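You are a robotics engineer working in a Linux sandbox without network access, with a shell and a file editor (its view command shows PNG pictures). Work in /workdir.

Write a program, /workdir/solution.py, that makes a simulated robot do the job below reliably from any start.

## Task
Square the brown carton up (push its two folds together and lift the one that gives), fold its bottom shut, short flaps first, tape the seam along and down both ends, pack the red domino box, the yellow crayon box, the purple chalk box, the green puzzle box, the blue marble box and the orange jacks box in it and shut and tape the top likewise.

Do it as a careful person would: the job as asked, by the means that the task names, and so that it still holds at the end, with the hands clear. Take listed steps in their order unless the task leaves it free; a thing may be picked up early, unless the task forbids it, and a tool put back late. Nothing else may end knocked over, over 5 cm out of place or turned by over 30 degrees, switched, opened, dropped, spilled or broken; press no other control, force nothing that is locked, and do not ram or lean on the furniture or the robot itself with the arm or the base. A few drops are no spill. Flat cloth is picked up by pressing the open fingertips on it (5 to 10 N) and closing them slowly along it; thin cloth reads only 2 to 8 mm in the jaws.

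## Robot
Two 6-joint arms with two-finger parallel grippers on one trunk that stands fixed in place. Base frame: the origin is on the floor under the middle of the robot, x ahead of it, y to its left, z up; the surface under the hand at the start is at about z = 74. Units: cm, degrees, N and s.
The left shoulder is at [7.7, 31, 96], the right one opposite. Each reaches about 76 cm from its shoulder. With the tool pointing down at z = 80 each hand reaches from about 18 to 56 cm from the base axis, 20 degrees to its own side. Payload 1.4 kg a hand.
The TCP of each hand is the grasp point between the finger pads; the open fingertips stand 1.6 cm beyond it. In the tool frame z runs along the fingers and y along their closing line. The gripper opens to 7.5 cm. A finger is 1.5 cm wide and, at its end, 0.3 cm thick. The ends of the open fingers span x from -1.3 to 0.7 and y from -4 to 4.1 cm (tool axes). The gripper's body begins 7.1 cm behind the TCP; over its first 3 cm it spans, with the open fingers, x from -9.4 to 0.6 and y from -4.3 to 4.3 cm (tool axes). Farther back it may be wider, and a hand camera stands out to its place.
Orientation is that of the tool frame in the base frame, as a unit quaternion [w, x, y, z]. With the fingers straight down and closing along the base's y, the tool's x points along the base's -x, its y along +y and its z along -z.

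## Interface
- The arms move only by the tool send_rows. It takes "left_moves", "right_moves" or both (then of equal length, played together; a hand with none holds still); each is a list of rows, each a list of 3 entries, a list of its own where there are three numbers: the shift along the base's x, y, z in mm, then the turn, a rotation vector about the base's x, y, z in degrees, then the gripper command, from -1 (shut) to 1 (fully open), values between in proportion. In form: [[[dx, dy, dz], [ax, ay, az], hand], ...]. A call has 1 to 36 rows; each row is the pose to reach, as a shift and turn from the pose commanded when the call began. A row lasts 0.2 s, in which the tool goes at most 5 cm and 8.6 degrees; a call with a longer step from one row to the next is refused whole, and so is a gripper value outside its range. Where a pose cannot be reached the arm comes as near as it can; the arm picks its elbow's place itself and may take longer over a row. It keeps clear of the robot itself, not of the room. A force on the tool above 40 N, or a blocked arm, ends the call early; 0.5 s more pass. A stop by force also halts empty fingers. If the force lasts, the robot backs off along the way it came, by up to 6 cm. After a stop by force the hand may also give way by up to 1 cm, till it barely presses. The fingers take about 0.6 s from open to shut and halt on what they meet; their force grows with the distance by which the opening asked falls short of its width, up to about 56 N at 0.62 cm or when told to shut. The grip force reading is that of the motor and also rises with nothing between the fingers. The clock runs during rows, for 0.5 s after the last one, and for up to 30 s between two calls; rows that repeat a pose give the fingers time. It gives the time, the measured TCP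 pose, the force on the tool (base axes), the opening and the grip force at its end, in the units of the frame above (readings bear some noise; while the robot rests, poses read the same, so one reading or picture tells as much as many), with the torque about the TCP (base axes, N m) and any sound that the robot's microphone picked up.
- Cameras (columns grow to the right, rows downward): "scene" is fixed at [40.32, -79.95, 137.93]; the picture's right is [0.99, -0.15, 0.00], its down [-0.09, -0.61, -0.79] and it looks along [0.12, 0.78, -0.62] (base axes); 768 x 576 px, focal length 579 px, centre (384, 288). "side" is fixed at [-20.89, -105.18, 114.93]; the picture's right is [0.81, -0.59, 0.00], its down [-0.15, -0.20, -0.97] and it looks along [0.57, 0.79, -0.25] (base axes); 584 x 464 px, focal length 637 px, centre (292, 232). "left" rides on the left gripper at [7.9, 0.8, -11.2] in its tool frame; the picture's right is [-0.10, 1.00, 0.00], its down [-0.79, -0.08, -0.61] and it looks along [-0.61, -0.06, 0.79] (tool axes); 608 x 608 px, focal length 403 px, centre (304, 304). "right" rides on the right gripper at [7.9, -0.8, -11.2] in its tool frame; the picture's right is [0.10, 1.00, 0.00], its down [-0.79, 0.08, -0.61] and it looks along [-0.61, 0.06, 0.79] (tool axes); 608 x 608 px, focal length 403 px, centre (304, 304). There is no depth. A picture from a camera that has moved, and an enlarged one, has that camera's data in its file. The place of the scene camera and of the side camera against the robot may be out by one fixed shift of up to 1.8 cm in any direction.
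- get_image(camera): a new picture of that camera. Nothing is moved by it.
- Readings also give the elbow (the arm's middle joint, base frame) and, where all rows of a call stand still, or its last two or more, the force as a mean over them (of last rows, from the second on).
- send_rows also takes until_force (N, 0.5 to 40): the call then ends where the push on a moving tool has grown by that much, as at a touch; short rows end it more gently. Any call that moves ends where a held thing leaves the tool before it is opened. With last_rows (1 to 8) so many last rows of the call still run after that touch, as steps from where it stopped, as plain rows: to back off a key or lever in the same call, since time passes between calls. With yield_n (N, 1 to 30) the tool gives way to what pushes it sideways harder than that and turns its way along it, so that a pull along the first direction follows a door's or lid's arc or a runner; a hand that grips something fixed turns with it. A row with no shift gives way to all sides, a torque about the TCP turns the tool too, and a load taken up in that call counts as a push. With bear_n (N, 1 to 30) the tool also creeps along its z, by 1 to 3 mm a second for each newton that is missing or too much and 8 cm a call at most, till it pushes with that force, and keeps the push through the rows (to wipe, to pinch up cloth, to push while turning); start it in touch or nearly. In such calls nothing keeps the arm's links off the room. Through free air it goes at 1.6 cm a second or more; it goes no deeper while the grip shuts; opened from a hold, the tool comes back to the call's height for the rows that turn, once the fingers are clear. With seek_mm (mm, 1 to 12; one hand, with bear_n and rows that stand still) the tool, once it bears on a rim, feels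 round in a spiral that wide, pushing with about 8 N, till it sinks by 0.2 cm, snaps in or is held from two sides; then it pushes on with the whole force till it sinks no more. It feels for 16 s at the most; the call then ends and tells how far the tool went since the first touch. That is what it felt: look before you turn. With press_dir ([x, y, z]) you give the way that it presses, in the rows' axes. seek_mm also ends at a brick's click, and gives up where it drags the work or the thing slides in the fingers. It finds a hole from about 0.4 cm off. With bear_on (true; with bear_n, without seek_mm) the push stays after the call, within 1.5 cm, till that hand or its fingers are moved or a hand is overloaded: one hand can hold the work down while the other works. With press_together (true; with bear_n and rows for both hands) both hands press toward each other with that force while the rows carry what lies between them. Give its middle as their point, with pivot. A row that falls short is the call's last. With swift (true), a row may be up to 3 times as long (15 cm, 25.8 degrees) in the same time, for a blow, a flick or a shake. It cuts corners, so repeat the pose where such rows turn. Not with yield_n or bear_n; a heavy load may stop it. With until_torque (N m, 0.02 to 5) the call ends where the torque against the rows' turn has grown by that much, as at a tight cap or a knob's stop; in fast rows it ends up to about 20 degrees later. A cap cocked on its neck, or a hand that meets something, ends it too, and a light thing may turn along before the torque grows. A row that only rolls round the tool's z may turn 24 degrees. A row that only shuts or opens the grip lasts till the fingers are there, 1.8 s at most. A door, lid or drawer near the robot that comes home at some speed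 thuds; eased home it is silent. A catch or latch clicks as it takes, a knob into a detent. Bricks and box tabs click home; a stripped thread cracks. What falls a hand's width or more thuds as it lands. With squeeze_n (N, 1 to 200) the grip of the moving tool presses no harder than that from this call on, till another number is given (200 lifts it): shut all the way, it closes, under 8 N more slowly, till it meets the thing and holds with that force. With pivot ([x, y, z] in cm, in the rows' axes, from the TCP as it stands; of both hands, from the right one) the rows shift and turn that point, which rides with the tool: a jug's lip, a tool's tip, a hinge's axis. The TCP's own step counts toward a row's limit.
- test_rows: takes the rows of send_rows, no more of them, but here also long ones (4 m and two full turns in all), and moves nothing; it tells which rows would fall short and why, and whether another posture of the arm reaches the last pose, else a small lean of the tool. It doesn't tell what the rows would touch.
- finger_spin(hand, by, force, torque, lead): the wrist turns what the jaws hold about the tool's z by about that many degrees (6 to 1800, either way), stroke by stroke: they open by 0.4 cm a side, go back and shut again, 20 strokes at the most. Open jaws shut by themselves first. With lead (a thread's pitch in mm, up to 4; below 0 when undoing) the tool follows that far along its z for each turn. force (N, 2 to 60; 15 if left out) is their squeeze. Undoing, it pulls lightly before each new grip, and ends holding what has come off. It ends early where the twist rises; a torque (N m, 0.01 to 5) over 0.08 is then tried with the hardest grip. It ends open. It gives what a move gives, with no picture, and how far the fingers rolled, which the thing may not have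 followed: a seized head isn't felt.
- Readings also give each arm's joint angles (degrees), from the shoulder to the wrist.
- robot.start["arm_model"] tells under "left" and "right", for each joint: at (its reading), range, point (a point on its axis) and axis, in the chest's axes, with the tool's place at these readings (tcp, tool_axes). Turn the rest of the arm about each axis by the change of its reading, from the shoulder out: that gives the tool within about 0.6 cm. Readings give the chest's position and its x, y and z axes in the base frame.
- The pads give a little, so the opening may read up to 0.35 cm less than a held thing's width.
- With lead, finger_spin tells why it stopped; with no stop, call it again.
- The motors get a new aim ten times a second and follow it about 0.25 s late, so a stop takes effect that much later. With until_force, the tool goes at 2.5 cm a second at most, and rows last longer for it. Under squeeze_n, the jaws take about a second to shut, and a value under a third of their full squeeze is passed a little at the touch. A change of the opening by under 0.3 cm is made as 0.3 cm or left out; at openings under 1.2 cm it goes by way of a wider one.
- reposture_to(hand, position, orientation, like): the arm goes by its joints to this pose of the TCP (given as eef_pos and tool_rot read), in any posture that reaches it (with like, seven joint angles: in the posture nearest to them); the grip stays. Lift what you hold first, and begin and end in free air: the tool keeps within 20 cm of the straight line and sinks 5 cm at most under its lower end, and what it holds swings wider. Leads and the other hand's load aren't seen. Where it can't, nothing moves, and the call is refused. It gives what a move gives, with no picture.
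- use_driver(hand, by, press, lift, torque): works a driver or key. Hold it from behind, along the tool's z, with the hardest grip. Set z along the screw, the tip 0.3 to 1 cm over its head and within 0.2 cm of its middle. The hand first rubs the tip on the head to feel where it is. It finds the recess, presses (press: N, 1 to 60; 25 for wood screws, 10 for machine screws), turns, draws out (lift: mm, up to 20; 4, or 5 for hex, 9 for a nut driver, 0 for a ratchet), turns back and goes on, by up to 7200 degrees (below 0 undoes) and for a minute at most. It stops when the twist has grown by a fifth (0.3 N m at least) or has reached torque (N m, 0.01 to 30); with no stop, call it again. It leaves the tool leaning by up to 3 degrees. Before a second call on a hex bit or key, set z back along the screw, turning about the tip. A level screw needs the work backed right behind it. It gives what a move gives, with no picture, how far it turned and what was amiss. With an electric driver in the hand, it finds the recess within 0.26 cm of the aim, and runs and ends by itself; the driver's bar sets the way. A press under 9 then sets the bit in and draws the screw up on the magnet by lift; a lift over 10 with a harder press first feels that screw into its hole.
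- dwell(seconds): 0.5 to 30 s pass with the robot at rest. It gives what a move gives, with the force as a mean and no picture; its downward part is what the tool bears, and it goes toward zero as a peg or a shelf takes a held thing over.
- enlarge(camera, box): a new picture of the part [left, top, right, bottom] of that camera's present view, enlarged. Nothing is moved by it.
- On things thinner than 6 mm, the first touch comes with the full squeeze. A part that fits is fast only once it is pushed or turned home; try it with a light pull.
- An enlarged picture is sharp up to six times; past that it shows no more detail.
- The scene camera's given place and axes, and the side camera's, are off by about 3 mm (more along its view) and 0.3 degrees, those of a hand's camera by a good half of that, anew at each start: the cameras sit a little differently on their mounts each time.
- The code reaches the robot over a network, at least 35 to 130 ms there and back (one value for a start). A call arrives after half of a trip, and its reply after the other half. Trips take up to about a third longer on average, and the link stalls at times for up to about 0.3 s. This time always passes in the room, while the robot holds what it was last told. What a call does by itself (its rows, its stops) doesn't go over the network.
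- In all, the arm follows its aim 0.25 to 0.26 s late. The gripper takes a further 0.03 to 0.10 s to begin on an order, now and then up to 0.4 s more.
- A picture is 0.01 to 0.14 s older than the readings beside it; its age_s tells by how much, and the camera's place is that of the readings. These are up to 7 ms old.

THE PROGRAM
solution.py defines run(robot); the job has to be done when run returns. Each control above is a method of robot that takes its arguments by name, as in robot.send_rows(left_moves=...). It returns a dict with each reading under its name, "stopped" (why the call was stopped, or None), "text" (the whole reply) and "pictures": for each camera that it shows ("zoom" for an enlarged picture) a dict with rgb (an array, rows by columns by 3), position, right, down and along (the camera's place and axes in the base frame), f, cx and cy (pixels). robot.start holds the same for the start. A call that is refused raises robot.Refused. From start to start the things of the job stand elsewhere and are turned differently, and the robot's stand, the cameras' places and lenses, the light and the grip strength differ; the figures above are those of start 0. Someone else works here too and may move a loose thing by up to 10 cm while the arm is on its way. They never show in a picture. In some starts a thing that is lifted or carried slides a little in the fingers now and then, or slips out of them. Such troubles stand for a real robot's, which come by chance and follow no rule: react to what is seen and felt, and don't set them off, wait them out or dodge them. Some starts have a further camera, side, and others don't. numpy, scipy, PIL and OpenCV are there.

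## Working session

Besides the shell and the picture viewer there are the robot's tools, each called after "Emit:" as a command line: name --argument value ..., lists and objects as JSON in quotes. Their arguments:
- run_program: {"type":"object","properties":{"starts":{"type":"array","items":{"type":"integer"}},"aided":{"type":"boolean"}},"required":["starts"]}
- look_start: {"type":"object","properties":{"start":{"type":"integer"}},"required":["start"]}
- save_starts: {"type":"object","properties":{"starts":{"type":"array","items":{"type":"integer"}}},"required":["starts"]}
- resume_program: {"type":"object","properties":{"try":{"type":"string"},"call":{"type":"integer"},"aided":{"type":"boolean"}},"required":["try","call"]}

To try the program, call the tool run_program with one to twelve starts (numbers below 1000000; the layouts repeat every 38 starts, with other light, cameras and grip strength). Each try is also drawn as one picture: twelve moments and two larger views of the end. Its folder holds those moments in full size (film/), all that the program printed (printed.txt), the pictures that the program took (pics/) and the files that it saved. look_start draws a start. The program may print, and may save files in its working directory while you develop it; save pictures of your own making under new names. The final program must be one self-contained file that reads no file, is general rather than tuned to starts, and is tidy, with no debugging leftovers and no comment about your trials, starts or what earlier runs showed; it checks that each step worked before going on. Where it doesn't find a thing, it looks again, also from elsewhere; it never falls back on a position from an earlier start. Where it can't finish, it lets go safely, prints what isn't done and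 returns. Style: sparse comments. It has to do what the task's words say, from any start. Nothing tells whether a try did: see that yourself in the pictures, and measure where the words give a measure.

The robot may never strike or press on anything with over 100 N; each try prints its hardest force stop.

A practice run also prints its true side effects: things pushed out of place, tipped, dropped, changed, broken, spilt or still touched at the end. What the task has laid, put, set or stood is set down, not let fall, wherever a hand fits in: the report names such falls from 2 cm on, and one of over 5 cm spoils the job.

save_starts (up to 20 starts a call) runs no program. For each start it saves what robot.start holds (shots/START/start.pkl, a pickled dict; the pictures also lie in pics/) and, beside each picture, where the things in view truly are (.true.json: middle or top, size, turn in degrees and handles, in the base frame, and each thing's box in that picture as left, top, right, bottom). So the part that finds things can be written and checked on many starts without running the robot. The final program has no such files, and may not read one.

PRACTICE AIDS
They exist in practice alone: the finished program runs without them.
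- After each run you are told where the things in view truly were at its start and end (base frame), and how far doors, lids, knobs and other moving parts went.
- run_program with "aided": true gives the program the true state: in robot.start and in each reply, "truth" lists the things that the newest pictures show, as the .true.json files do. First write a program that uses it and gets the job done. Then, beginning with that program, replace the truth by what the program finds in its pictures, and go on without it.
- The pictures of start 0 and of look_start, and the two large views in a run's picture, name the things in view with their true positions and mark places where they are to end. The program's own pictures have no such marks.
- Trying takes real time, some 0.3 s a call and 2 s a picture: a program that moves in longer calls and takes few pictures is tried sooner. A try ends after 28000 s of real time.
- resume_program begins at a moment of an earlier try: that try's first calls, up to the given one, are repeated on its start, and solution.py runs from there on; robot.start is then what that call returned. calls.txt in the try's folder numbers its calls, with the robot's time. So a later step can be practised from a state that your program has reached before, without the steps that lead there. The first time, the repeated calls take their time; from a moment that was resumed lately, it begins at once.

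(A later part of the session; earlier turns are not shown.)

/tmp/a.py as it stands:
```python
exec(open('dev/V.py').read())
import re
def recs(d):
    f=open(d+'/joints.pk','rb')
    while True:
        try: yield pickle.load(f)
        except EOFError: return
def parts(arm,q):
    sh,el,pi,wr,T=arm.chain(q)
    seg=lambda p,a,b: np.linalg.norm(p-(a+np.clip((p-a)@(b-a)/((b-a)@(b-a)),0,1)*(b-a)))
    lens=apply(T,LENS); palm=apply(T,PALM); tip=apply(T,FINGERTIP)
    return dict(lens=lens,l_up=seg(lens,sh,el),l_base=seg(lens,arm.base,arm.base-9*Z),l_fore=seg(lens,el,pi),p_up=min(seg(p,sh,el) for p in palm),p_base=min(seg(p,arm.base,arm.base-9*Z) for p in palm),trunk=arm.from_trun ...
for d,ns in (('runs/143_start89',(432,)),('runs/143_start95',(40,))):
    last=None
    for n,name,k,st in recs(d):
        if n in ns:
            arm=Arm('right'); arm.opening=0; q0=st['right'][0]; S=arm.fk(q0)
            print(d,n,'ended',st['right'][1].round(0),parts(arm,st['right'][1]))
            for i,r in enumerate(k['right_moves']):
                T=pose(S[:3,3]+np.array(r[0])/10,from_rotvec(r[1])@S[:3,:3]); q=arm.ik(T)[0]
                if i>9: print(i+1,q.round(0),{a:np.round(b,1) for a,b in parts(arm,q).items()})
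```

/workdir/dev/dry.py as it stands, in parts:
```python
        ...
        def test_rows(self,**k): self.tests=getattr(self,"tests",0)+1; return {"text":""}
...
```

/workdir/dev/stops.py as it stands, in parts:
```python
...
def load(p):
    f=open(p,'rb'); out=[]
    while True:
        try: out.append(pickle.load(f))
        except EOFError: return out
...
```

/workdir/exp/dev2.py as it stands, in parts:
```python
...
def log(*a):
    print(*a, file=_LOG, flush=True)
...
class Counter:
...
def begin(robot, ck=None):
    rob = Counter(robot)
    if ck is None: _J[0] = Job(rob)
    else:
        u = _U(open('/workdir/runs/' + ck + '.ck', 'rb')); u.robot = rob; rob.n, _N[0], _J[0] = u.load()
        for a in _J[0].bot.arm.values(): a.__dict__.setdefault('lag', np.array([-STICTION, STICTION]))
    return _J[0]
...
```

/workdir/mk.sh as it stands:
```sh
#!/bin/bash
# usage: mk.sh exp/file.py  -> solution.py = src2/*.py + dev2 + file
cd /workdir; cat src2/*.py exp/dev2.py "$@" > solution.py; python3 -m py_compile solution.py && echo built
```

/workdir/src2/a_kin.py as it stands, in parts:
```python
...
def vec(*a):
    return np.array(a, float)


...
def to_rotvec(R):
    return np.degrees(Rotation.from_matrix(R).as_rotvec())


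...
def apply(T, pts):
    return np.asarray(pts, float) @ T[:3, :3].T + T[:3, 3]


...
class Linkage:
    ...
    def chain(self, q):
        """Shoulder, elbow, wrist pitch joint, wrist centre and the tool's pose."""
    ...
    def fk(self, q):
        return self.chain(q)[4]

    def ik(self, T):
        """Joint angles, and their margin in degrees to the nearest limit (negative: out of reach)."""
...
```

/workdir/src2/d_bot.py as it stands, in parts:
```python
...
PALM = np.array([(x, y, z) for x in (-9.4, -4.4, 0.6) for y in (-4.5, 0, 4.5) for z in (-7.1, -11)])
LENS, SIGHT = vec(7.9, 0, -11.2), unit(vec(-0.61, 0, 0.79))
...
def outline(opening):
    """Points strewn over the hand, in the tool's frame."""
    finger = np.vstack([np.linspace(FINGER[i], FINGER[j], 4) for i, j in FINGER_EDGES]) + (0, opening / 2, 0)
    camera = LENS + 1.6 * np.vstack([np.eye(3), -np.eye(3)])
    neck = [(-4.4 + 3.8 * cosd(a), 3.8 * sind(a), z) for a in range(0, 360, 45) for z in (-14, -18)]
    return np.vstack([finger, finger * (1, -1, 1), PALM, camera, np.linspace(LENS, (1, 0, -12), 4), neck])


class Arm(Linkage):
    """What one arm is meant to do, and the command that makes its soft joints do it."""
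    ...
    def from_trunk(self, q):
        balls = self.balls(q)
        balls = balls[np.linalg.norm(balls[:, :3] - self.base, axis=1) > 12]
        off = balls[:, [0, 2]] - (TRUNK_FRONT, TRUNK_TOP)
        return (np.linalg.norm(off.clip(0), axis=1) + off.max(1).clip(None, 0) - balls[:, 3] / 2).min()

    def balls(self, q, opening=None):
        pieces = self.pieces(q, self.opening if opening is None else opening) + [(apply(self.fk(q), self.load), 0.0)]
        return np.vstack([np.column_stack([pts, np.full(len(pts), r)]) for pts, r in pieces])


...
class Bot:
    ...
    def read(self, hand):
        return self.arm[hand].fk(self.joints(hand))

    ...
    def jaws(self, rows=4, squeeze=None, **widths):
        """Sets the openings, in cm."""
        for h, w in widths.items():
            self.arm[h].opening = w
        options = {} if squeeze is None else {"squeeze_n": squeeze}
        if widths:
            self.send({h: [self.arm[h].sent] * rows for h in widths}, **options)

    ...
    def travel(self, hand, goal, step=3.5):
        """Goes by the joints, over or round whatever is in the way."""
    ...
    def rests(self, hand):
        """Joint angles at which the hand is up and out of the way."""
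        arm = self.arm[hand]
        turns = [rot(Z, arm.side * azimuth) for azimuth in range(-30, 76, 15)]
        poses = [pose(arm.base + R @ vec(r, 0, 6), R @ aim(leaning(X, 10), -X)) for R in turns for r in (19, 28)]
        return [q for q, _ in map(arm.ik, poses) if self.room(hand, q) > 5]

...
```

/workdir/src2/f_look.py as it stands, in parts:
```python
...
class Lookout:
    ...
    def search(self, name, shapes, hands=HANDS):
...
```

```bash
cd /workdir && cat > exp/self.py <<'E'
def main(robot):
    j=begin(robot,None); b=j.bot; rng=np.random.default_rng(1); out=[]
    b.travel('left',b.arm['left'].fk(b.rests('left')[-1]))
    arm=b.arm['right']; b.travel('right',arm.fk(vec(0,10,90,80,90,0))); b.jaws(right=6); q0=arm.nominal.ik(arm.sent)[0]; S=arm.sent
    while len(out)<500:
        q=rng.uniform((-70,-50,60,-85,5,-115),(35,60,165,86,175,115))
        sh,el,pi,wr,T=arm.chain(q)
        if np.abs(arm.ik(T)[0]-q).max()>1 or arm.from_trunk(q)<0 or arm.balls(q)[:,2].min()<76: continue
        if len(out)%5 and min(np.linalg.norm(apply(T,outline(6.0))[:,None]-np.linspace(sh,el,5),axis=2).min(),99)>8: continue
        qs=[q0+(q-q0)*t for t in np.linspace(0,1,31)[1:]]
        if any(np.abs(arm.ik(arm.fk(u))[0]-u).max()>1 for u in qs): continue
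        rows=[[(10*(U[:3,3]-S[:3,3])).tolist(),to_rotvec(U[:3,:3]@S[:3,:3].T).tolist(),0.6] for U in map(arm.fk,qs)]
        try: t=robot.test_rows(right_moves=rows)['text']
        except robot.Refused as e: t='REFUSED '+str(e)
        out.append((qs,t))
    pickle.dump(out,open('self.pk','wb')); log('DONE')
E
./mk.sh exp/self.py; grep -v "^  tape" runs/143_start96/log.txt | sed -n '/CHECKPOINT square/,$p' | cut -c1-210 | head -70; cat > /tmp/b.py <<'E'
exec(open('/tmp/a.py').read().split("for d,ns")[0])
for n,name,k,st in recs('runs/143_start89'):
    if n in (394,395,419,420):
        arm=Arm('right'); print(n,st['right'][0].round(0),st['right'][1].round(0),{a:np.round(b,1) for a,b in parts(arm,st['right'][0]).items()},st['right'][6])
E
python /tmp/b.py | sed 's/np.float64//g; s/array//g'
```

```text
built
CHECKPOINT square call 236 t 375.0 real 284
  !! STOP set_on_end:2138>jaws:864 row 1 (row 1: the arm can't take that pose from this posture; short by 0.0 cm and 4.0 degrees)
  see stand:2148>set_on_end:2140 (43.0,-13.0,-90)->(43.4,-12.7,-90) r-90 w90 n322 sh0.88 sc0.53 v1 | [36.4, -12.1, 86.1] yaw -90.0 tilt 90 wall 88.2 
CHECKPOINT stand call 253 t 408.6 real 310
  see true_up:2168>see_shear:2152 (43.4,-12.7,-90)->(43.4,-12.7,-90) r-90 w90 n361 sh0.86 sc0.54 v1 | [36.4, -12.1, 86.1] yaw -90.0 tilt 90 wall 88.2 
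  see fold_and_tape:2461>fold_short_flaps:2256 (43.4,-12.7,-90)->(43.2,-9.5,-87) r-90 w90 n805 sh0.44 sc0.16 v3 | [36.1, -9.8, 86.1] yaw -85.0 tilt 90 wall 85.8 lbf=31 rbf=3
  see true_up:2168>see_shear:2152 (43.2,-9.5,-87)->(43.2,-9.5,-87) r-90 w90 n869 sh0.44 sc0.17 v3 | [36.1, -9.8, 86.1] yaw -85.0 tilt 90 wall 85.8 lbf=31 rbf=3
  see true_up:2168>see_shear:2152 (43.3,-9.4,-84)->(43.3,-10.0,-86) r-90 w90 n883 sh0.55 sc0.26 v3 | [36.3, -9.9, 86.1] yaw -85.0 tilt 90 wall 86.3 lbf=31
  see true_up:2168>see_shear:2152 (43.4,-9.7,-85)->(43.5,-10.3,-86) r-90 w90 n883 sh0.58 sc0.30 v3 | [36.4, -10.2, 86.1] yaw -85.0 tilt 90 wall 86.5 lbf=31
  see true_up:2168>see_shear:2152 (43.5,-10.0,-85)->(44.1,-11.1,-85) r-90 w90 n903 sh0.58 sc0.33 v3 | [37.1, -11.2, 86.1] yaw -85.0 tilt 90 wall 87.6 lbf=31
  see fold_short_flaps:2249>spread_long_flaps:2243 (44.3,-10.9,-85)->(44.6,-11.2,-78) r-90 w90 n853 sh0.33 sc-0.03 v3 | [37.5, -11.3, 86.1] yaw -73.0 tilt 90 wall 79.9 fbf=-3 lbf=31
  !! FAIL push_short_flaps:2273>approach:1544 the carton has moved
  see g:2898>recover:2645 (44.2,-9.5,-73)->(44.8,-11.4,-76) r-90 w90 n828 sh0.39 sc0.10 v3 | [37.5, -11.3, 86.1] yaw -73.0 tilt 90 wall 79.9 fbf=-3 lbf=31
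  see true_up:2168>see_shear:2152 (44.9,-11.3,-75)->(45.0,-11.6,-74) r-90 w90 n816 sh0.37 sc0.10 v3 | [37.5, -11.3, 86.1] yaw -73.0 tilt 90 wall 79.9 fbf=-3 lbf=31
  see true_up:2168>see_shear:2152 (44.6,-10.5,-73)->(45.6,-11.9,-76) r-90 w90 n839 sh0.46 sc0.17 v3 | [38.3, -12.1, 86.1] yaw -75.0 tilt 90 wall 82.4 lbf=31
  see true_up:2168>see_shear:2152 (45.3,-11.1,-75)->(45.9,-11.8,-77) r-90 w90 n852 sh0.46 sc0.18 v3 | [38.5, -12.2, 86.1] yaw -75.0 tilt 90 wall 83.4 lbf=31
  see true_up:2168>see_shear:2152 (45.6,-11.2,-76)->(46.0,-11.9,-77) r-90 w90 n859 sh0.49 sc0.20 v3 | [38.7, -12.3, 86.1] yaw -76.0 tilt 90 wall 83.7 lbf=31
  see true_up:2168>see_shear:2152 (45.8,-11.4,-76)->(46.1,-11.5,-79) r-90 w90 n858 sh0.40 sc0.18 v3 | [38.9, -12.1, 86.1] yaw -77.0 tilt 90 wall 83.7 lbf=31
  !! FAIL fold_and_tape:2454>true_up:2174 the carton does not stay square
  see g:2898>recover:2645 (46.0,-11.2,-77)->(46.6,-12.2,-78) r-90 w90 n833 sh0.42 sc0.18 v3 | [39.2, -12.4, 86.1] yaw -77.0 tilt 90 wall 83.7 lbf=31
  see true_up:2168>see_shear:2152 (46.6,-12.2,-78)->(46.5,-11.8,-78) r-90 w90 n832 sh0.41 sc0.15 v3 | [39.2, -12.4, 86.1] yaw -77.0 tilt 90 wall 83.7 lbf=31
  see true_up:2168>see_shear:2152 (46.2,-11.5,-77)->(46.3,-10.6,-77) r-90 w90 n836 sh0.46 sc0.13 v3 | [39.4, -12.4, 86.1] yaw -77.0 tilt 90 wall 83.6 lbf=31
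  see true_up:2168>see_shear:2152 (46.4,-11.5,-77)->(46.4,-10.6,-77) r-90 w90 n830 sh0.42 sc0.12 v3 | [39.5, -12.3, 86.1] yaw -77.0 tilt 90 wall 83.4 lbf=31
  see true_up:2168>see_shear:2152 (46.6,-11.5,-77)->(46.8,-11.6,-80) r-90 w90 n848 sh0.40 sc0.13 v3 | [39.7, -12.3, 86.1] yaw -78.0 tilt 90 wall 83.7 lbf=31
  see true_up:2168>see_shear:2152 (46.7,-11.6,-78)->(47.3,-12.0,-81) r-90 w90 n848 sh0.42 sc0.20 v3 | [40.4, -12.7, 86.1] yaw -80.0 tilt 90 wall 85.6 lbf=31
  !! FAIL fold_and_tape:2454>true_up:2174 the carton does not stay square
  see g:2898>recover:2645 (47.4,-11.9,-80)->(47.5,-12.4,-82) r-90 w90 n788 sh0.42 sc0.22 v3 | [40.5, -12.9, 86.1] yaw -80.0 tilt 90 wall 85.7 lbf=31
  see true_up:2168>see_shear:2152 (47.6,-12.4,-82)->(47.6,-12.4,-82) r-90 w90 n848 sh0.44 sc0.25 v3 | [40.5, -12.9, 86.1] yaw -80.0 tilt 90 wall 85.7 lbf=31
  see true_up:2168>see_shear:2152 (47.5,-12.4,-80)->(48.1,-12.9,-81) r-90 w90 n843 sh0.40 sc0.28 v3 | [41.1, -13.4, 86.1] yaw -81.0 tilt 90 wall 86.2 lbf=31
  see true_up:2168>see_shear:2152 (48.1,-12.6,-81)->(49.0,-13.3,-83) r-90 w90 n944 sh0.50 sc0.32 v3 | [41.8, -14.0, 86.1] yaw -82.0 tilt 90 wall 87.3 lbf=31
  see true_up:2168>see_shear:2152 (48.9,-13.3,-82)->(49.1,-13.3,-82) r-90 w90 n853 sh0.55 sc0.27 v3 | [42.0, -14.4, 86.1] yaw -82.0 tilt 90 wall 87.2 lbf=31
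  see true_up:2168>see_shear:2152 (49.1,-13.7,-82)->(49.5,-14.3,-83) r-90 w90 n853 sh0.54 sc0.38 v3 | [42.4, -14.9, 86.1] yaw -82.0 tilt 90 wall 87.7 lbf=31
  !! FAIL fold_and_tape:2454>true_up:2174 the carton does not stay square
  see g:2898>recover:2645 (49.5,-14.2,-82)->(50.0,-15.1,-83) r-90 w90 n773 sh0.61 sc0.43 v3 | [43.0, -15.7, 86.1] yaw -83.0 tilt 90 wall 88.6 lbf=31
  see true_up:2168>see_shear:2152 (50.0,-15.2,-83)->(50.0,-15.1,-83) r-90 w90 n842 sh0.60 sc0.48 v3 | [43.0, -15.7, 86.1] yaw -83.0 tilt 90 wall 88.6 lbf=31
  see true_up:2168>see_shear:2152 (50.1,-15.1,-83)->(50.6,-15.8,-84) r-90 w90 n848 sh0.64 sc0.47 v3 | [43.5, -16.4, 86.1] yaw -83.0 tilt 90 wall 89.1 lbf=31
  see true_up:2168>see_shear:2152 (43.0,-13.0,-90)->(43.5,-12.9,-91) r-90 w90 n359 sh0.82 sc0.41 v1 | [36.4, -12.8, 86.1] yaw -90.0 tilt 90 wall 90.7 lbf=12
  see fold_and_tape:2461>fold_short_flaps:2252 (43.5,-12.9,-91)->(43.4,-4.1,-85) r-90 w90 n547 sh0.34 sc0.13 v3 | [36.4, -3.3, 86.1] yaw -86.0 tilt 90 wall 83.8 lbf=34 rbf=3
  !! FAIL fold_and_tape:2461>fold_short_flaps:2255 a short flap is still up
  see g:2898>recover:2645 (43.4,-4.1,-85)->(43.7,-4.3,-88) r-90 w90 n818 sh0.40 sc0.19 v3 | [36.4, -3.3, 86.1] yaw -86.0 tilt 90 wall 83.8 lbf=34 rbf=3
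  see slide:1665>clamp:1643 (43.0,-13.0,-90)->(43.0,-13.6,-87) r-90 w90 n852 sh0.38 sc0.15 v3 | [36.2, -12.4, 86.1] yaw -87.0 tilt 90 wall 83.5 lbf=34 rbf=3
  see fold_and_tape:2461>fold_short_flaps:2252 (43.0,-13.6,-87)->(43.4,-3.9,-81) r-90 w90 n519 sh0.38 sc0.15 v3 | [36.4, -4.1, 86.1] yaw -82.0 tilt 90 wall 84.5 lbf=34 rbf=3
  !! FAIL fold_and_tape:2461>fold_short_flaps:2255 a short flap is still up
  see g:2898>recover:2645 (43.4,-3.9,-81)->(43.7,-4.4,-82) r-90 w90 n790 sh0.43 sc0.20 v3 | [36.4, -4.1, 86.1] yaw -82.0 tilt 90 wall 84.5 lbf=34 rbf=3
  see true_up:2168>see_shear:2152 (43.9,-4.1,-83)->(43.7,-3.7,-84) r-90 w90 n847 sh0.48 sc0.16 v3 | [36.4, -4.1, 86.1] yaw -82.0 tilt 90 wall 84.5 lbf=34 rbf=3
  see true_up:2168>see_shear:2152 (43.6,-3.7,-82)->(43.6,-3.5,-84) r-90 w90 n839 sh0.45 sc0.15 v3 | [36.4, -3.7, 86.1] yaw -82.0 tilt 90 wall 84.2 lbf=34
  see true_up:2168>see_shear:2152 (43.6,-3.4,-82)->(43.6,-3.4,-85) r-90 w90 n839 sh0.42 sc0.16 v3 | [36.5, -3.6, 86.1] yaw -82.0 tilt 90 wall 84.6 lbf=34
  see true_up:2168>see_shear:2152 (43.6,-3.2,-82)->(43.8,-3.7,-82) r-90 w90 n836 sh0.46 sc0.16 v3 | [36.5, -3.6, 86.1] yaw -82.0 tilt 90 wall 84.3 lbf=34
  see true_up:2168>see_shear:2152 (43.7,-3.2,-82)->(44.0,-3.4,-85) r-90 w90 n835 sh0.41 sc0.18 v3 | [36.6, -3.6, 86.1] yaw -82.0 tilt 90 wall 84.5 lbf=34
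  !! FAIL fold_and_tape:2454>true_up:2174 the carton does not stay square
  see g:2898>recover:2645 (43.8,-3.2,-82)->(41.8,1.9,-82) r-90 w125 n658 sh0.48 sc0.13 v3 | [36.7, -3.4, 86.1] yaw -82.0 tilt 90 wall 84.4 lbf=34
  see true_up:2168>see_shear:2152 (41.8,1.9,-82)->(43.6,-2.1,-82) r-90 w90 n810 sh0.39 sc0.06 v3 | [36.7, -3.4, 86.1] yaw -82.0 tilt 90 wall 84.4 lbf=34
  see true_up:2168>see_shear:2152 (43.8,-2.6,-81)->(43.8,-3.0,-82) r-90 w90 n835 sh0.39 sc0.16 v3 | [36.6, -3.1, 86.1] yaw -82.0 tilt 90 wall 84.6 lbf=34
  see true_up:2168>see_shear:2152 (43.7,-2.6,-81)->(43.9,-3.1,-81) r-90 w90 n843 sh0.37 sc0.16 v3 | [36.7, -2.7, 86.1] yaw -82.0 tilt 90 wall 83.6 lbf=34
  see true_up:2168>see_shear:2152 (43.7,-2.3,-81)->(44.2,-2.8,-82) r-90 w90 n839 sh0.38 sc0.12 v3 | [36.8, -2.6, 86.1] yaw -82.0 tilt 90 wall 83.5 lbf=35
  see true_up:2168>see_shear:2152 (43.9,-2.3,-82)->(44.2,-2.4,-85) r-90 w90 n840 sh0.43 sc0.14 v3 | [36.9, -2.6, 86.1] yaw -82.0 tilt 90 wall 84.1 lbf=34
  !! FAIL fold_and_tape:2454>true_up:2174 the carton does not stay square
ABORT Failure('the carton does not stay square') [('main', 2927), ('_persisting', 2904), ('persist', 2671), ('g', 2898), ('fold_and_tape', 2454), ('true_up', 2174)]
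  TRUE abort [37.0, -2.3, 86.1] yaw -82.0 tilt 90 wall 83.9 lbf=34
394 [ -0.  55.  58.  75.  43. -37.] [ -3.  55.  56.  69.  46. -39.] {'lens': ([ 42.5, -31.3,  92.1]), 'l_up': (23.1), 'l_base': (36.5), 'l_fore': (16.8), 'p_up': (22.2), 'p_base': (40.6), 'trunk': (13.0)} [-8.4, 2.4, 0.5]
395 [ -3.  57.  55.  69.  47. -40.] [ -5.  60.  38.  70.  47. -41.] {'lens': ([ 45.1, -34.2,  90.5]), 'l_up': (25.3), 'l_base': (39.3), 'l_fore': (17.9), 'p_up': (23.7), 'p_base': (42.3), 'trunk': (12.7)} [-3.6, 2.8, -6.2]
419 [  7.  52.  60.  75.  57. -18.] [  4.  53.  57.  70.  61. -20.] {'lens': ([ 40.5, -26.1,  96.3]), 'l_up': (20.1), 'l_base': (34.7), 'l_fore': (14.4), 'p_up': (22.8), 'p_base': (40.9), 'trunk': (13.4)} [-0.2, -0.3, 0.6]
420 [  4.  54.  56.  70.  62. -20.] [  2.  57.  37.  70.  62. -23.] {'lens': ([ 42.8, -28.4,  94.6]), 'l_up': (21.8), 'l_base': (36.9), 'l_fore': (15.4), 'p_up': (23.9), 'p_base': (42.4), 'trunk': (13.1)} [-9.8, 1.2, -6.5]
```

Emit:
run_program --starts '[89]' --aided true

```text
start 89: the program ran to its end; ended at 42 s after 503 calls; force stops 0; side effects: none; picture: runs/144_start89/film.png
truly, at the start (base frame, cm): brown carton middle [43.5, -9.5, 74.2], turned -90.0 degrees; red domino box middle [33.8, 9.5, 75.7], turned -163.0 degrees; brown carton inside top [39.5, -9.5, 81.8], turned -90.0 degrees; yellow crayon box middle [47.8, 13.5, 75.1], turned -128.0 degrees; purple chalk box middle [62.7, 25.8, 75.3], turned -54.0 degrees; green puzzle box middle [60.8, 9.8, 75.8], turned -80.0 degrees; blue marble box middle [43.4, 25.0, 75.8], turned -143.0 degrees; orange jacks box middle [53.0, 33.1, 75.5], turned -38.0 degrees; brown carton left bottom flap middle [35.5, -6.0, 74.8], turned to 0.0 degrees (shut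 90.0, open 0.0); brown carton front bottom flap middle [35.1, -9.5, 74.2], turned to 0.0 degrees (shut 90.0, open 0.0); brown carton left wall middle [43.5, -6.0, 74.8], turned to 2.0 degrees (shut 90.0, open 0.0); brown carton back bottom flap middle [35.1, -24.5, 75.1], turned to 0.0 degrees (shut 90.0, open 0.0); brown carton back wall middle [43.5, -24.5, 75.1], turned to 178.0 degrees (shut 90.0, open 0.0); pink gift tray middle [45.0, 67.8, 76.5], turned -90.0 degrees; brown carton left top flap middle [51.5, -6.0, 74.8], turned to 0.0 degrees (shut 90.0, open 0.0); brown carton front top flap middle [51.9, -9.5, 74.2], turned to 0.0 degrees (shut 90.0, open 0.0)
truly, at the end (base frame, cm): brown carton middle [43.5, -9.5, 74.2], turned -90.0 degrees; red domino box middle [33.8, 9.5, 75.7], turned -163.0 degrees; brown carton inside top [39.5, -9.5, 81.8], turned -90.0 degrees; yellow crayon box middle [47.8, 13.5, 75.1], turned -128.0 degrees; purple chalk box middle [62.7, 25.8, 75.3], turned -54.0 degrees; green puzzle box middle [60.8, 9.8, 75.8], turned -80.0 degrees; blue marble box middle [43.4, 25.0, 75.8], turned -143.0 degrees; orange jacks box middle [53.0, 33.1, 75.5], turned -38.0 degrees; brown carton back bottom flap middle [35.1, -24.5, 75.1], turned to 0.0 degrees (shut 90.0, open 0.0); brown carton back wall middle [43.5, -24.5, 75.1], turned to 178.0 degrees (shut 90.0, open 0.0); brown carton back top flap middle [51.9, -24.5, 75.1], turned to 0.0 degrees (shut 90.0, open 0.0); brown carton front bottom flap middle [35.1, -9.5, 74.2], turned to 0.0 degrees (shut 90.0, open 0.0); red tape gun middle [44.4, -51.1, 76.9], turned 10.0 degrees; brown carton left bottom flap middle [35.5, -6.0, 74.8], turned to 0.0 degrees (shut 90.0, open 0.0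); brown carton left wall middle [43.5, -6.0, 74.8], turned to 2.0 degrees (shut 90.0, open 0.0); brown carton front top flap middle [51.9, -9.5, 74.2], turned to 0.0 degrees (shut 90.0, open 0.0)
truly, parts that move: brown carton left bottom flap turns from 90 (shut) to 0 (open) degrees: 0 at the start, 0 to 0 on the way, 0 at the end; brown carton front bottom flap turns from 90 (shut) to 0 (open) degrees: 0 at the start, 0 to 0 on the way, 0 at the end; brown carton left wall turns from 90 (shut) to 0 (open) degrees: 2 at the start, 2 to 2 on the way, 2 at the end; brown carton back bottom flap turns from 90 (shut) to 0 (open) degrees: 0 at the start, 0 to 0 on the way, 0 at the end; brown carton back wall turns from 90 (shut) to 0 (open) degrees: 178 at the start, 178 to 178 on the way, 178 at the end; brown carton left top flap turns from 90 (shut) to 0 (open) degrees: 0 at the start, 0 to 0 on the way, 0 at the end; brown carton front top flap turns from 90 (shut) to 0 (open) degrees: 0 at the start, 0 to 0 on the way, 0 at the end; brown carton back top flap turns from 90 (shut) to 0 (open) degrees: 0 at the start, 0 to 0 on the way, 0 at the end
```

```bash
cd /workdir && cat > /tmp/c.py <<'E'
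exec(open('/tmp/a.py').read().split("for d,ns")[0])
from collections import Counter
D=pickle.load(open('runs/144_start89/self.pk','rb')); arm=Arm('right'); arm.opening=6
print(Counter(re.sub(r'[\d.]+','#',re.sub(r'row [\d, ]+','row # ',t))[:150] for _,t in D).most_common(6))
good,bad=[],[]
for qs,t in D:
    m=re.search(r'fall short: row (\d+)',t); k=int(m[1])-1 if m else len(qs)
    good+=qs[:k]
    if m and "body" in t: bad.append((qs[k],qs[k-1]))
pickle.dump((good,bad),open('/tmp/gb.pk','wb'))
def seg(p,a,b): return np.linalg.norm(p-(a+np.clip((p-a)@(b-a)/((b-a)@(b-a)),0,1)[...,None]*(b-a)),axis=-1)
def feats(q):
    sh,el,pi,wr,T=arm.chain(q); lens=apply(T,LENS)[None]; stalk=apply(T,np.linspace(LENS,(1,0,-12),4)); hand=apply(T,outline(6.0)[:105]); neck=np.linspace(apply(T,(-4.4,0,-12)),wr,3)
    hand=apply(T,np.vstack([outline(6.0)[:96],PALM]))
    return [seg(p,*s).min() for p in (lens,hand,neck) for s in ((sh,el),(arm.base,arm.base-9*Z),(el,pi))]+[arm.from_trunk(q)]
G=np.array([feats(q) for q in good]); Bd=np.array([feats(q) for q,_ in bad]); print(len(G),len(Bd))
print('names lens-up,base,fore | hand-up,base,fore | neck-up,base,fore | trunk'); print('good min',G.min(0)); print('good 1%',np.percentile(G,1,axis=0))
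np.savez('/tmp/gb.npz',G=G,B=Bd)
k=(Bd-G.min(0)).argmin(1)
for i in range(10):
    if (k==i).any(): print(i,(k==i).sum(),np.percentile(Bd[k==i,i],(0,25,50,75,90,100)))
E
python /tmp/c.py; grep -h "clamp:16" runs/14[3]_*/trace.txt runs/136_*/trace.txt | grep -E " r(9|[1-9][0-9]) " | cut -c1-140 | head -20
```

```text
[('every row is in reach', 271), ("right hand would fall short: row # (row # : the arm would meet the robot's body; short by # cm and # degrees; no clear posture reaches the last pose f", 219), ('right hand would fall short: row # (row # : joint # at its end (# is at the shoulder); short by # cm and # degrees; another posture of the arm reaches', 4), ("right hand would fall short: row # (row # : the arm would meet the robot's body; short by # cm and # degrees; another posture of the arm reaches the l", 3), ("right hand would fall short: row # (row # : the arm can't take that pose from this posture; short by # cm and # degrees; another posture of the arm re", 2), ('right hand would fall short: row # (row # : the arm is stretched; short by # cm and # degrees; another posture of the arm reaches the last pose)', 1)]
13402 222
names lens-up,base,fore | hand-up,base,fore | neck-up,base,fore | trunk
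good min [ 4.67  5.83  6.17  2.84  3.89  6.32  7.26  9.02  7.29 -1.7 ]
good 1% [ 6.14  9.06  9.14  5.13  6.45  8.03 11.16 13.    7.33  0.93]
0 23 [4.14 4.38 4.5  4.63 4.64 4.73]
1 3 [5.01 5.14 5.27 5.5  5.63 5.72]
4 6 [2.97 3.49 3.59 3.77 3.88 3.94]
6 1 [6.7 6.7 6.7 6.7 6.7 6.7]
8 186 [7.3  7.37 7.4  7.4  7.4  7.4 ]
9 3 [-3.07 -2.44 -1.8  -1.8  -1.79 -1.79]
395 slide:1665>clamp:1642 l [32.8 -3.4 90.9] e[-0.1 -0.2  0.4] r1 w0.0 r [ 57.8 -23.4  88.7] e[ 4.5 -0.4 -1.8] r11 w0.0
420 slide:1665>clamp:1642 l [35.  -5.7 90.7] e[-0.  -0.4  0.2] r1 w0.0 r [ 56.7 -20.5  89.8] e[ 5.9  0.1 -0.7] r14 w0.0
499 slide:1663>clamp:1637 l [37.4 -6.3 82.5] e[-1.1  3.1 -3.8] r9 w0.0 p[ 4. -4. -0.] r [ 47.2 -17.9  86. ] e[-0.5 -0.1 -0.3] r1 w0.0 p[-4. 
```

```bash
cd /workdir && python - <<'E'
import numpy as np
np.set_printoptions(precision=1,suppress=True,linewidth=200)
d=np.load('/tmp/gb.npz'); G,B=d['G'],d['B']; cols=[0,1,3,4,6,7,9]
G,B=G[:,cols],B[:,cols]
for th in ((6.2,7.8,4.5,5.8,8.5,9,0),(6.6,8,5,6.2,9,9,0.5),(7,8,5,6,0,0,0.5),(7,7,5,5,0,0,1),(7,7,6,6,0,0,1),(7.5,7.5,6,6,0,0,1),(7,7,5.5,5.5,9,9,1)):
    cov=(B<th).any(1); print(th,'bad covered',cov.sum(),len(B),'good lost',(G<th).any(1).sum()); 
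th=(6.2,7.8,4.5,5.8,8.5,9,0); print(B[~(B<th).any(1)])
E
```

```text
(6.2, 7.8, 4.5, 5.8, 8.5, 9, 0) bad covered 151 222 good lost 265
(6.6, 8, 5, 6.2, 9, 9, 0.5) bad covered 184 222 good lost 465
(7, 8, 5, 6, 0, 0, 0.5) bad covered 200 222 good lost 578
(7, 7, 5, 5, 0, 0, 1) bad covered 200 222 good lost 614
(7, 7, 6, 6, 0, 0, 1) bad covered 211 222 good lost 781
(7.5, 7.5, 6, 6, 0, 0, 1) bad covered 217 222 good lost 986
(7, 7, 5.5, 5.5, 9, 9, 1) bad covered 211 222 good lost 695
[[ 6.3  7.9 12.8 14.7 18.1 19.8 12.6]
 [21.2 23.5  4.9  6.6 12.9 14.6  8.5]
 [ 8.  14.7  6.4  6.2 15.2 17.6  1.4]
 [ 6.4  8.4 13.7 15.6 18.6 20.6  3.6]
 [ 6.5  9.8 13.8 16.  18.8 21.5  5.4]
 [22.8 24.3  5.2  7.  13.3 15.   7.4]
 [13.4 17.4  4.9  6.4  9.3 11.2  3.7]
 [ 7.1  8.9 12.9 13.7 17.7 19.7  1.7]
 [ 6.9  8.8 12.1 12.9 17.1 19.   2.4]
 [ 6.8  8.1 12.5 14.3 16.1 18.   5.6]
 [18.9 21.7  5.2  7.1 12.1 13.7  8.9]
 [ 6.2  9.  13.  14.9 18.5 20.6  6.1]
 [12.2 14.3  4.6  6.6 13.8 15.7  1.7]
 [ 6.7  8.1 10.3 12.  14.8 16.7  4.9]
 [20.1 23.2  5.4  7.  12.8 14.9  1.6]
 [18.1 20.7  5.3  6.7 11.1 12.9  5.8]
 [ 6.7  8.4 13.7 15.4 18.3 20.1  7.2]
 [20.2 23.1  5.2  6.9 12.8 14.6 10. ]
 [14.5 16.3  7.2  8.8 11.3 12.7  5. ]
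 [ 9.1 13.5  4.6  6.5 13.9 15.8  6.3]
 [ 7.3  8.9 13.2 15.1 17.  18.8  6.4]
 [13.9 17.6  5.1  5.9 10.2 12.2  2.1]
 [ 7.2  9.2 10.8 12.7 17.1 18.9  4.7]
 [14.9 20.6  5.5  6.6 11.1 13.2  4.8]
 [ 6.6  9.6  6.7  8.4 12.7 14.7  4. ]
 [ 6.5 13.4 10.  12.  16.6 19.3  4.5]
 [ 7.6  8.9 10.7 12.  14.6 16.2  9.9]
 [ 6.7  8.7 13.8 15.8 18.7 20.5  7.1]
 [ 6.9  8.8 13.9 15.8 18.7 20.8  5.2]
 [11.5 13.1  4.7  6.3 14.5 16.4  4.5]
 [ 6.7  9.4  9.   9.3 13.6 14.8  0.8]
 [10.1 15.   5.1  6.6 14.5 16.7  4.8]
 [ 6.9  9.3 13.4 14.6 18.2 20.6  3.3]
 [ 6.8  8.7  9.7 11.2 14.6 16.1 11.4]
 [ 6.4  9.6 13.6 15.1 18.5 21.1  1.4]
 [ 9.2 13.4  4.6  5.9  8.8 10.6  2.6]
 [ 7.   8.5 10.9 12.8 16.2 18.   7.2]
 [ 6.3  8.1 13.6 15.3 18.6 20.4  8.5]
 [ 6.7  9.7  9.5 11.4 16.1 18.1  1.4]
 [ 6.4 11.1  5.3  6.4 11.  12.5  8.5]
 [ 7.   8.5  9.9 11.2 14.9 16.9  0.8]
 [ 6.6  9.  13.3 15.  18.7 20.5 10.7]
 [22.  25.9  6.1  9.1 11.1 13.4  0.5]
 [ 6.8  8.7 13.1 15.9 18.3 20.8  2.7]
 [ 7.1  8.4 11.  12.7 15.  16.9  8.3]
 [19.7 23.4  5.2  7.1 12.8 15.1  3.7]
 [ 6.3 10.   7.1  9.  13.9 15.8  3.7]
 [ 6.2 10.2  7.2  8.9 13.4 15.4  4.1]
 [ 6.9  8.8  8.7 10.5 15.3 17.2  3.6]
 [ 6.4  7.9 13.4 15.  18.5 20.   8.5]
 [ 7.7  9.6 12.2 13.7 17.5 19.   9.4]
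 [ 6.6  8.5 13.6 15.4 18.3 20.1  9.1]
 [ 7.4  8.4 11.8 13.6 15.  16.9  6.7]
 [13.  18.1  4.6  6.   9.3 10.9  8. ]
 [ 6.7  8.7 13.3 15.1 18.5 20.5  4. ]
 [10.2  7.9  7.2  8.7 12.1 14.1  5.7]
 [16.4 21.7  4.8  6.  11.5 13.7  1.6]
 [ 6.6  8.   9.3 11.9 15.9 18.1  1.5]
 [ 6.5  8.5 11.5 15.8 17.5 20.8  4. ]
 [ 6.4  7.9 12.9 15.  18.4 19.9 12.1]
 [17.3 19.3  5.1  6.2 10.7 12.7  1.4]
 [ 6.7  8.5 11.5 13.2 17.6 19.2  9.9]
 [ 6.5  8.2 13.1 15.  17.5 19.5  5.8]
 [ 7.6 13.9  4.8  6.7 13.8 16.   4. ]
 [22.4 23.9  5.2  7.2 13.4 15.4  6. ]
 [ 9.4  9.7  5.   6.2 12.  14.   0.1]
 [ 6.7  8.6 13.2 15.8 18.5 20.6  4.5]
 [ 6.5 10.5  5.5  6.4  8.9 10.9  2.1]
 [ 6.8  8.5  7.9 10.2 14.7 16.8  4.2]
 [ 6.6  8.2 10.  11.9 16.6 18.2  5.4]
 [19.1 22.9  4.8  6.1 12.  14.1  0.6]]
```

```bash
cd /workdir && awk '$1>=254 && $1<=345' runs/143_start96/trace.txt | cut -c1-175; ls runs/143_start96/*.png | sed -n '62,92p' | xargs -n1 basename | tr '\n' ' '
```

```text
255 stand_back:960>travel:933 l [ 31.5  16.1 100.6] e[0.5 0.1 0. ] r0 w3.48
256 stand_back:960>travel:933 r [ 23.1 -20.6 100.4] e[-0.1  0.1 -0.1] r1 w0.0
258 push_short_flaps:2272>jaws:864 l [ 31.4  16.2 100.6] e[ 0.4  0.1 -0. ] r1 w4.99 r [ 23.  -20.6 100.4] e[-0.1  0.1 -0.1] r1 w5.02
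259 approach:1537>travel:933 l [43.2  2.5 95.6] e[-0.2  0.2 -0.5] r1 w4.99
260 approach:1537>travel:933 r [ 43.1 -27.4  96. ] e[-0.4  0.2 -0.1] r1 w5.02
266 push_short_flaps:2274>settle:838 l [43.4  2.2 96. ] e[ 0.  -0.1 -0.1] r0 w4.99 r [ 43.4 -27.8  95.9] e[-0.1 -0.1 -0.2] r0 w5.02
267 push_short_flaps:2274>settle:838 r [ 43.7 -27.7  96. ] e[ 0.2 -0.  -0.1] r0 w5.02
268 push_short_flaps:2274>settle:838 l [43.6  2.4 96.1] e[0.2 0.1 0. ] r0 w4.99 r [ 43.4 -27.6  96.1] e[-0.1  0.1 -0. ] r1 w5.02
269 fold_short_flaps:2251>push_short_flaps:2275 l [43.3 -1.1 96.2] e[-0.2  0.1  0.1] r1 w4.99 r [ 43.7 -24.2  95.8] e[ 0.2 -0.  -0.3] r1 w5.02
270 fold_short_flaps:2251>push_short_flaps:2278 l [43.7 -2.3 96.5] e[0.3 0.1 0.4] r1 w4.99 p[ 0. -2. -0.] r [ 43.7 -23.2  95.4] e[ 0.2 -0.3 -0.7] r0 w5.02 p[-0.  2. -0.]
271 fold_short_flaps:2251>push_short_flaps:2278 l [43.6 -3.7 95.8] e[0.2 0.3 0.2] r0 w4.99 p[ 0. -2. -1.] r [ 43.7 -21.9  94.9] e[ 0.2 -0.5 -0.8] r1 w5.02 p[-0.  2. -1.]
272 fold_short_flaps:2251>push_short_flaps:2278 l [43.5 -4.4 94.7] e[ 0.1  1.  -0.1] r1 w4.99 p[ 0. -2. -2.] r [ 43.7 -21.5  93.6] e[ 0.3 -1.5 -1.2] r3 w5.02 p[-0.  2. -2.]
273 fold_short_flaps:2251>push_short_flaps:2278 l [43.7 -4.5 93.6] e[ 0.2  1.9 -0.1] r3 w4.99 p[ 0. -2. -3.] r [ 43.3 -21.2  91.9] e[-0.2 -2.3 -1.7] r5 w5.02 p[-0.  2. -3.]
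274 fold_short_flaps:2251>push_short_flaps:2284 l [43.7 -4.5 93.7] e[0.3 2.  0. ] r3 w4.99 r [ 43.4 -21.4  92. ] e[-0.1 -2.5 -1.6] r6 w5.02
275 fold_short_flaps:2251>push_short_flaps:2285 l [43.5  1.5 97. ] e[ 0.1  0.2 -0.3] r1 w4.99 r [ 43.6 -26.7  96.7] e[ 0.2 -0.  -0.6] r1 w5.02
276 stand_back:960>travel:933 l [ 31.   16.1 100.7] e[0.  0.1 0.1] r1 w4.99
277 stand_back:960>travel:933 r [ 11.3 -49.  100.3] e[-0.1 -0.1 -0.2] r1 w5.02
279 glance:1133>travel:933 l [ 33.1  -0.3 105.4] e[ 0.2  0.  -0. ] r1 w4.99
282 glance:1133>travel:933 r [ 31.4 -23.5 105.3] e[-0.1  0.1 -0.2] r1 w5.02
286 stand_back:960>travel:933 r [ 11.5 -49.4 100.5] e[ 0.  -0.5  0. ] r1 w5.02
288 glance:1133>travel:933 l [ 32.4   2.8 105.2] e[ 0.3  0.4 -0.2] r1 w4.99
291 glance:1133>travel:933 r [ 32.1 -21.2 105.3] e[ 0.1  0.2 -0.1] r0 w5.02
295 carry_sleeve:2193>jaws:864 l [ 32.4   2.8 105.2] e[ 0.3  0.4 -0.2] r1 w6.99 r [ 32.2 -21.1 105.3] e[ 0.2  0.2 -0.2] r0 w7.02
296 approach:1537>travel:933 l [ 40.8   1.7 101.1] e[ 0. -0.  0.] r0 w6.99
297 approach:1537>travel:933 r [ 42.9 -20.6 100.9] e[-0.1 -0.1 -0.2] r0 w7.02
303 carry_sleeve:2195>settle:838 r [ 42.9 -20.4 101. ] e[-0.   0.1 -0.1] r0 w7.02
304 true_up:2173>carry_sleeve:2196 l [41.8  2.  95. ] e[-0.4  0.3 -0. ] r1 w6.99 r [ 44.2 -20.3  94.9] e[-0.1  0.1 -0.2] r1 w7.02
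305 carry_sleeve:2197>jaws:864 l [41.9  1.9 94.6] e[-0.3  0.2 -0.5] r1 w0.0 r [ 44.3 -20.4  94.8] e[-0.   0.1 -0.3] r1 w0.29
306 carry_sleeve:2202>jaws:864 l [41.8  2.  94.6] e[-0.3  0.2 -0.5] r1 w4.0 r [ 44.3 -20.4  94.8] e[-0.   0.1 -0.3] r1 w3.97
307 true_up:2173>carry_sleeve:2203 l [ 41.1   1.7 101. ] e[ 0.3 -0.1 -0.1] r1 w4.0 r [ 42.9 -20.3 100.7] e[-0.   0.2 -0.4] r0 w3.97
308 stand_back:960>travel:933 l [ 31.1  15.8 100.8] e[ 0.2 -0.2  0.2] r0 w4.0
309 stand_back:960>travel:933 r [ 23.2 -20.7 100.3] e[ 0.1 -0.  -0.2] r0 w3.97
311 glance:1133>travel:933 l [ 32.6   2.2 105.4] e[ 0.4 -0.4  0. ] r1 w4.0
314 glance:1133>travel:933 r [ 32.5 -20.9 105.3] e[ 0.3  0.3 -0.2] r0 w3.97
317 carry_sleeve:2193>jaws:864 l [ 32.6   2.1 105.4] e[ 0.4 -0.5  0. ] r1 w6.99 r [ 32.6 -20.9 105.3] e[ 0.5  0.3 -0.1] r1 w6.99
318 approach:1537>travel:933 l [ 40.9   1.3 101.3] e[-0.1 -0.1  0.2] r0 w6.99
319 approach:1537>travel:933 r [ 43.  -20.9 101.2] e[0.1 0.  0.1] r0 w6.99
325 true_up:2173>carry_sleeve:2196 l [42.1  1.6 95.5] e[-0.2  0.2  0.4] r1 w6.99 r [ 44.3 -20.8  95.3] e[-0.   0.   0.2] r0 w6.99
326 carry_sleeve:2197>jaws:864 l [42.2  1.6 94.8] e[-0.1  0.2 -0.2] r1 w0.0 r [ 44.4 -20.8  95.1] e[0.  0.  0.1] r0 w0.29
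327 carry_sleeve:2202>jaws:864 l [42.2  1.6 94.8] e[-0.1  0.2 -0.3] r1 w4.0 r [ 44.4 -20.9  95.1] e[ 0. -0. -0.] r0 w3.97
328 true_up:2173>carry_sleeve:2203 l [ 41.2   1.3 100.8] e[ 0.2 -0.1 -0.3] r0 w4.0 r [ 42.9 -20.8 100.7] e[-0.   0.1 -0.4] r1 w3.97
329 stand_back:960>travel:933 l [ 30.8  16.1 100.6] e[-0.2  0.1 -0.1] r0 w4.0
330 stand_back:960>travel:933 r [ 23.3 -20.6 100.4] e[ 0.1  0.1 -0.1] r1 w3.97
332 glance:1133>travel:933 l [ 32.5   2.2 105.5] e[ 0.1 -0.   0.1] r0 w4.0
335 glance:1133>travel:933 r [ 32.8 -21.4 105.7] e[0.7 0.1 0.3] r1 w3.97
338 carry_sleeve:2193>jaws:864 l [ 32.5   2.1 105.6] e[ 0.1 -0.1  0.1] r1 w6.99 r [ 32.8 -21.4 105.7] e[0.7 0.1 0.3] r1 w6.99
339 approach:1537>travel:933 l [ 40.9   1.2 101.1] e[-0.1  0.2 -0. ] r0 w6.99
340 approach:1537>travel:933 r [ 43.  -21.3 101.4] e[-0.1 -0.1  0.3] r0 w6.99
s061_see_carton_right.png s062_see_carton_scene.png s063_approach_scene.png s064_approach_left.png s065_approach_right.png s066_see_carton_scene.png s067_see_carton_left.png s068_see_carton_right.png s069_approach_scene.png s070_approach_left.png s071_approach_right.png s072_see_carton_scene.png s073_see_carton_left.png s074_see_carton_right.png s075_approach_scene.png s076_approach_left.png s077_approach_right.png s078_see_carton_scene.png s079_see_carton_left.png s080_see_carton_right.png s081_approach_scene.png s082_approach_left.png s083_approach_right.png s084_see_carton_scene.png s085_see_carton_left.png s086_see_carton_right.png s087_see_carton_scene.png s088_approach_scene.png s089_approach_left.png s090_approach_right.png s091_see_carton_scene.png 
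```

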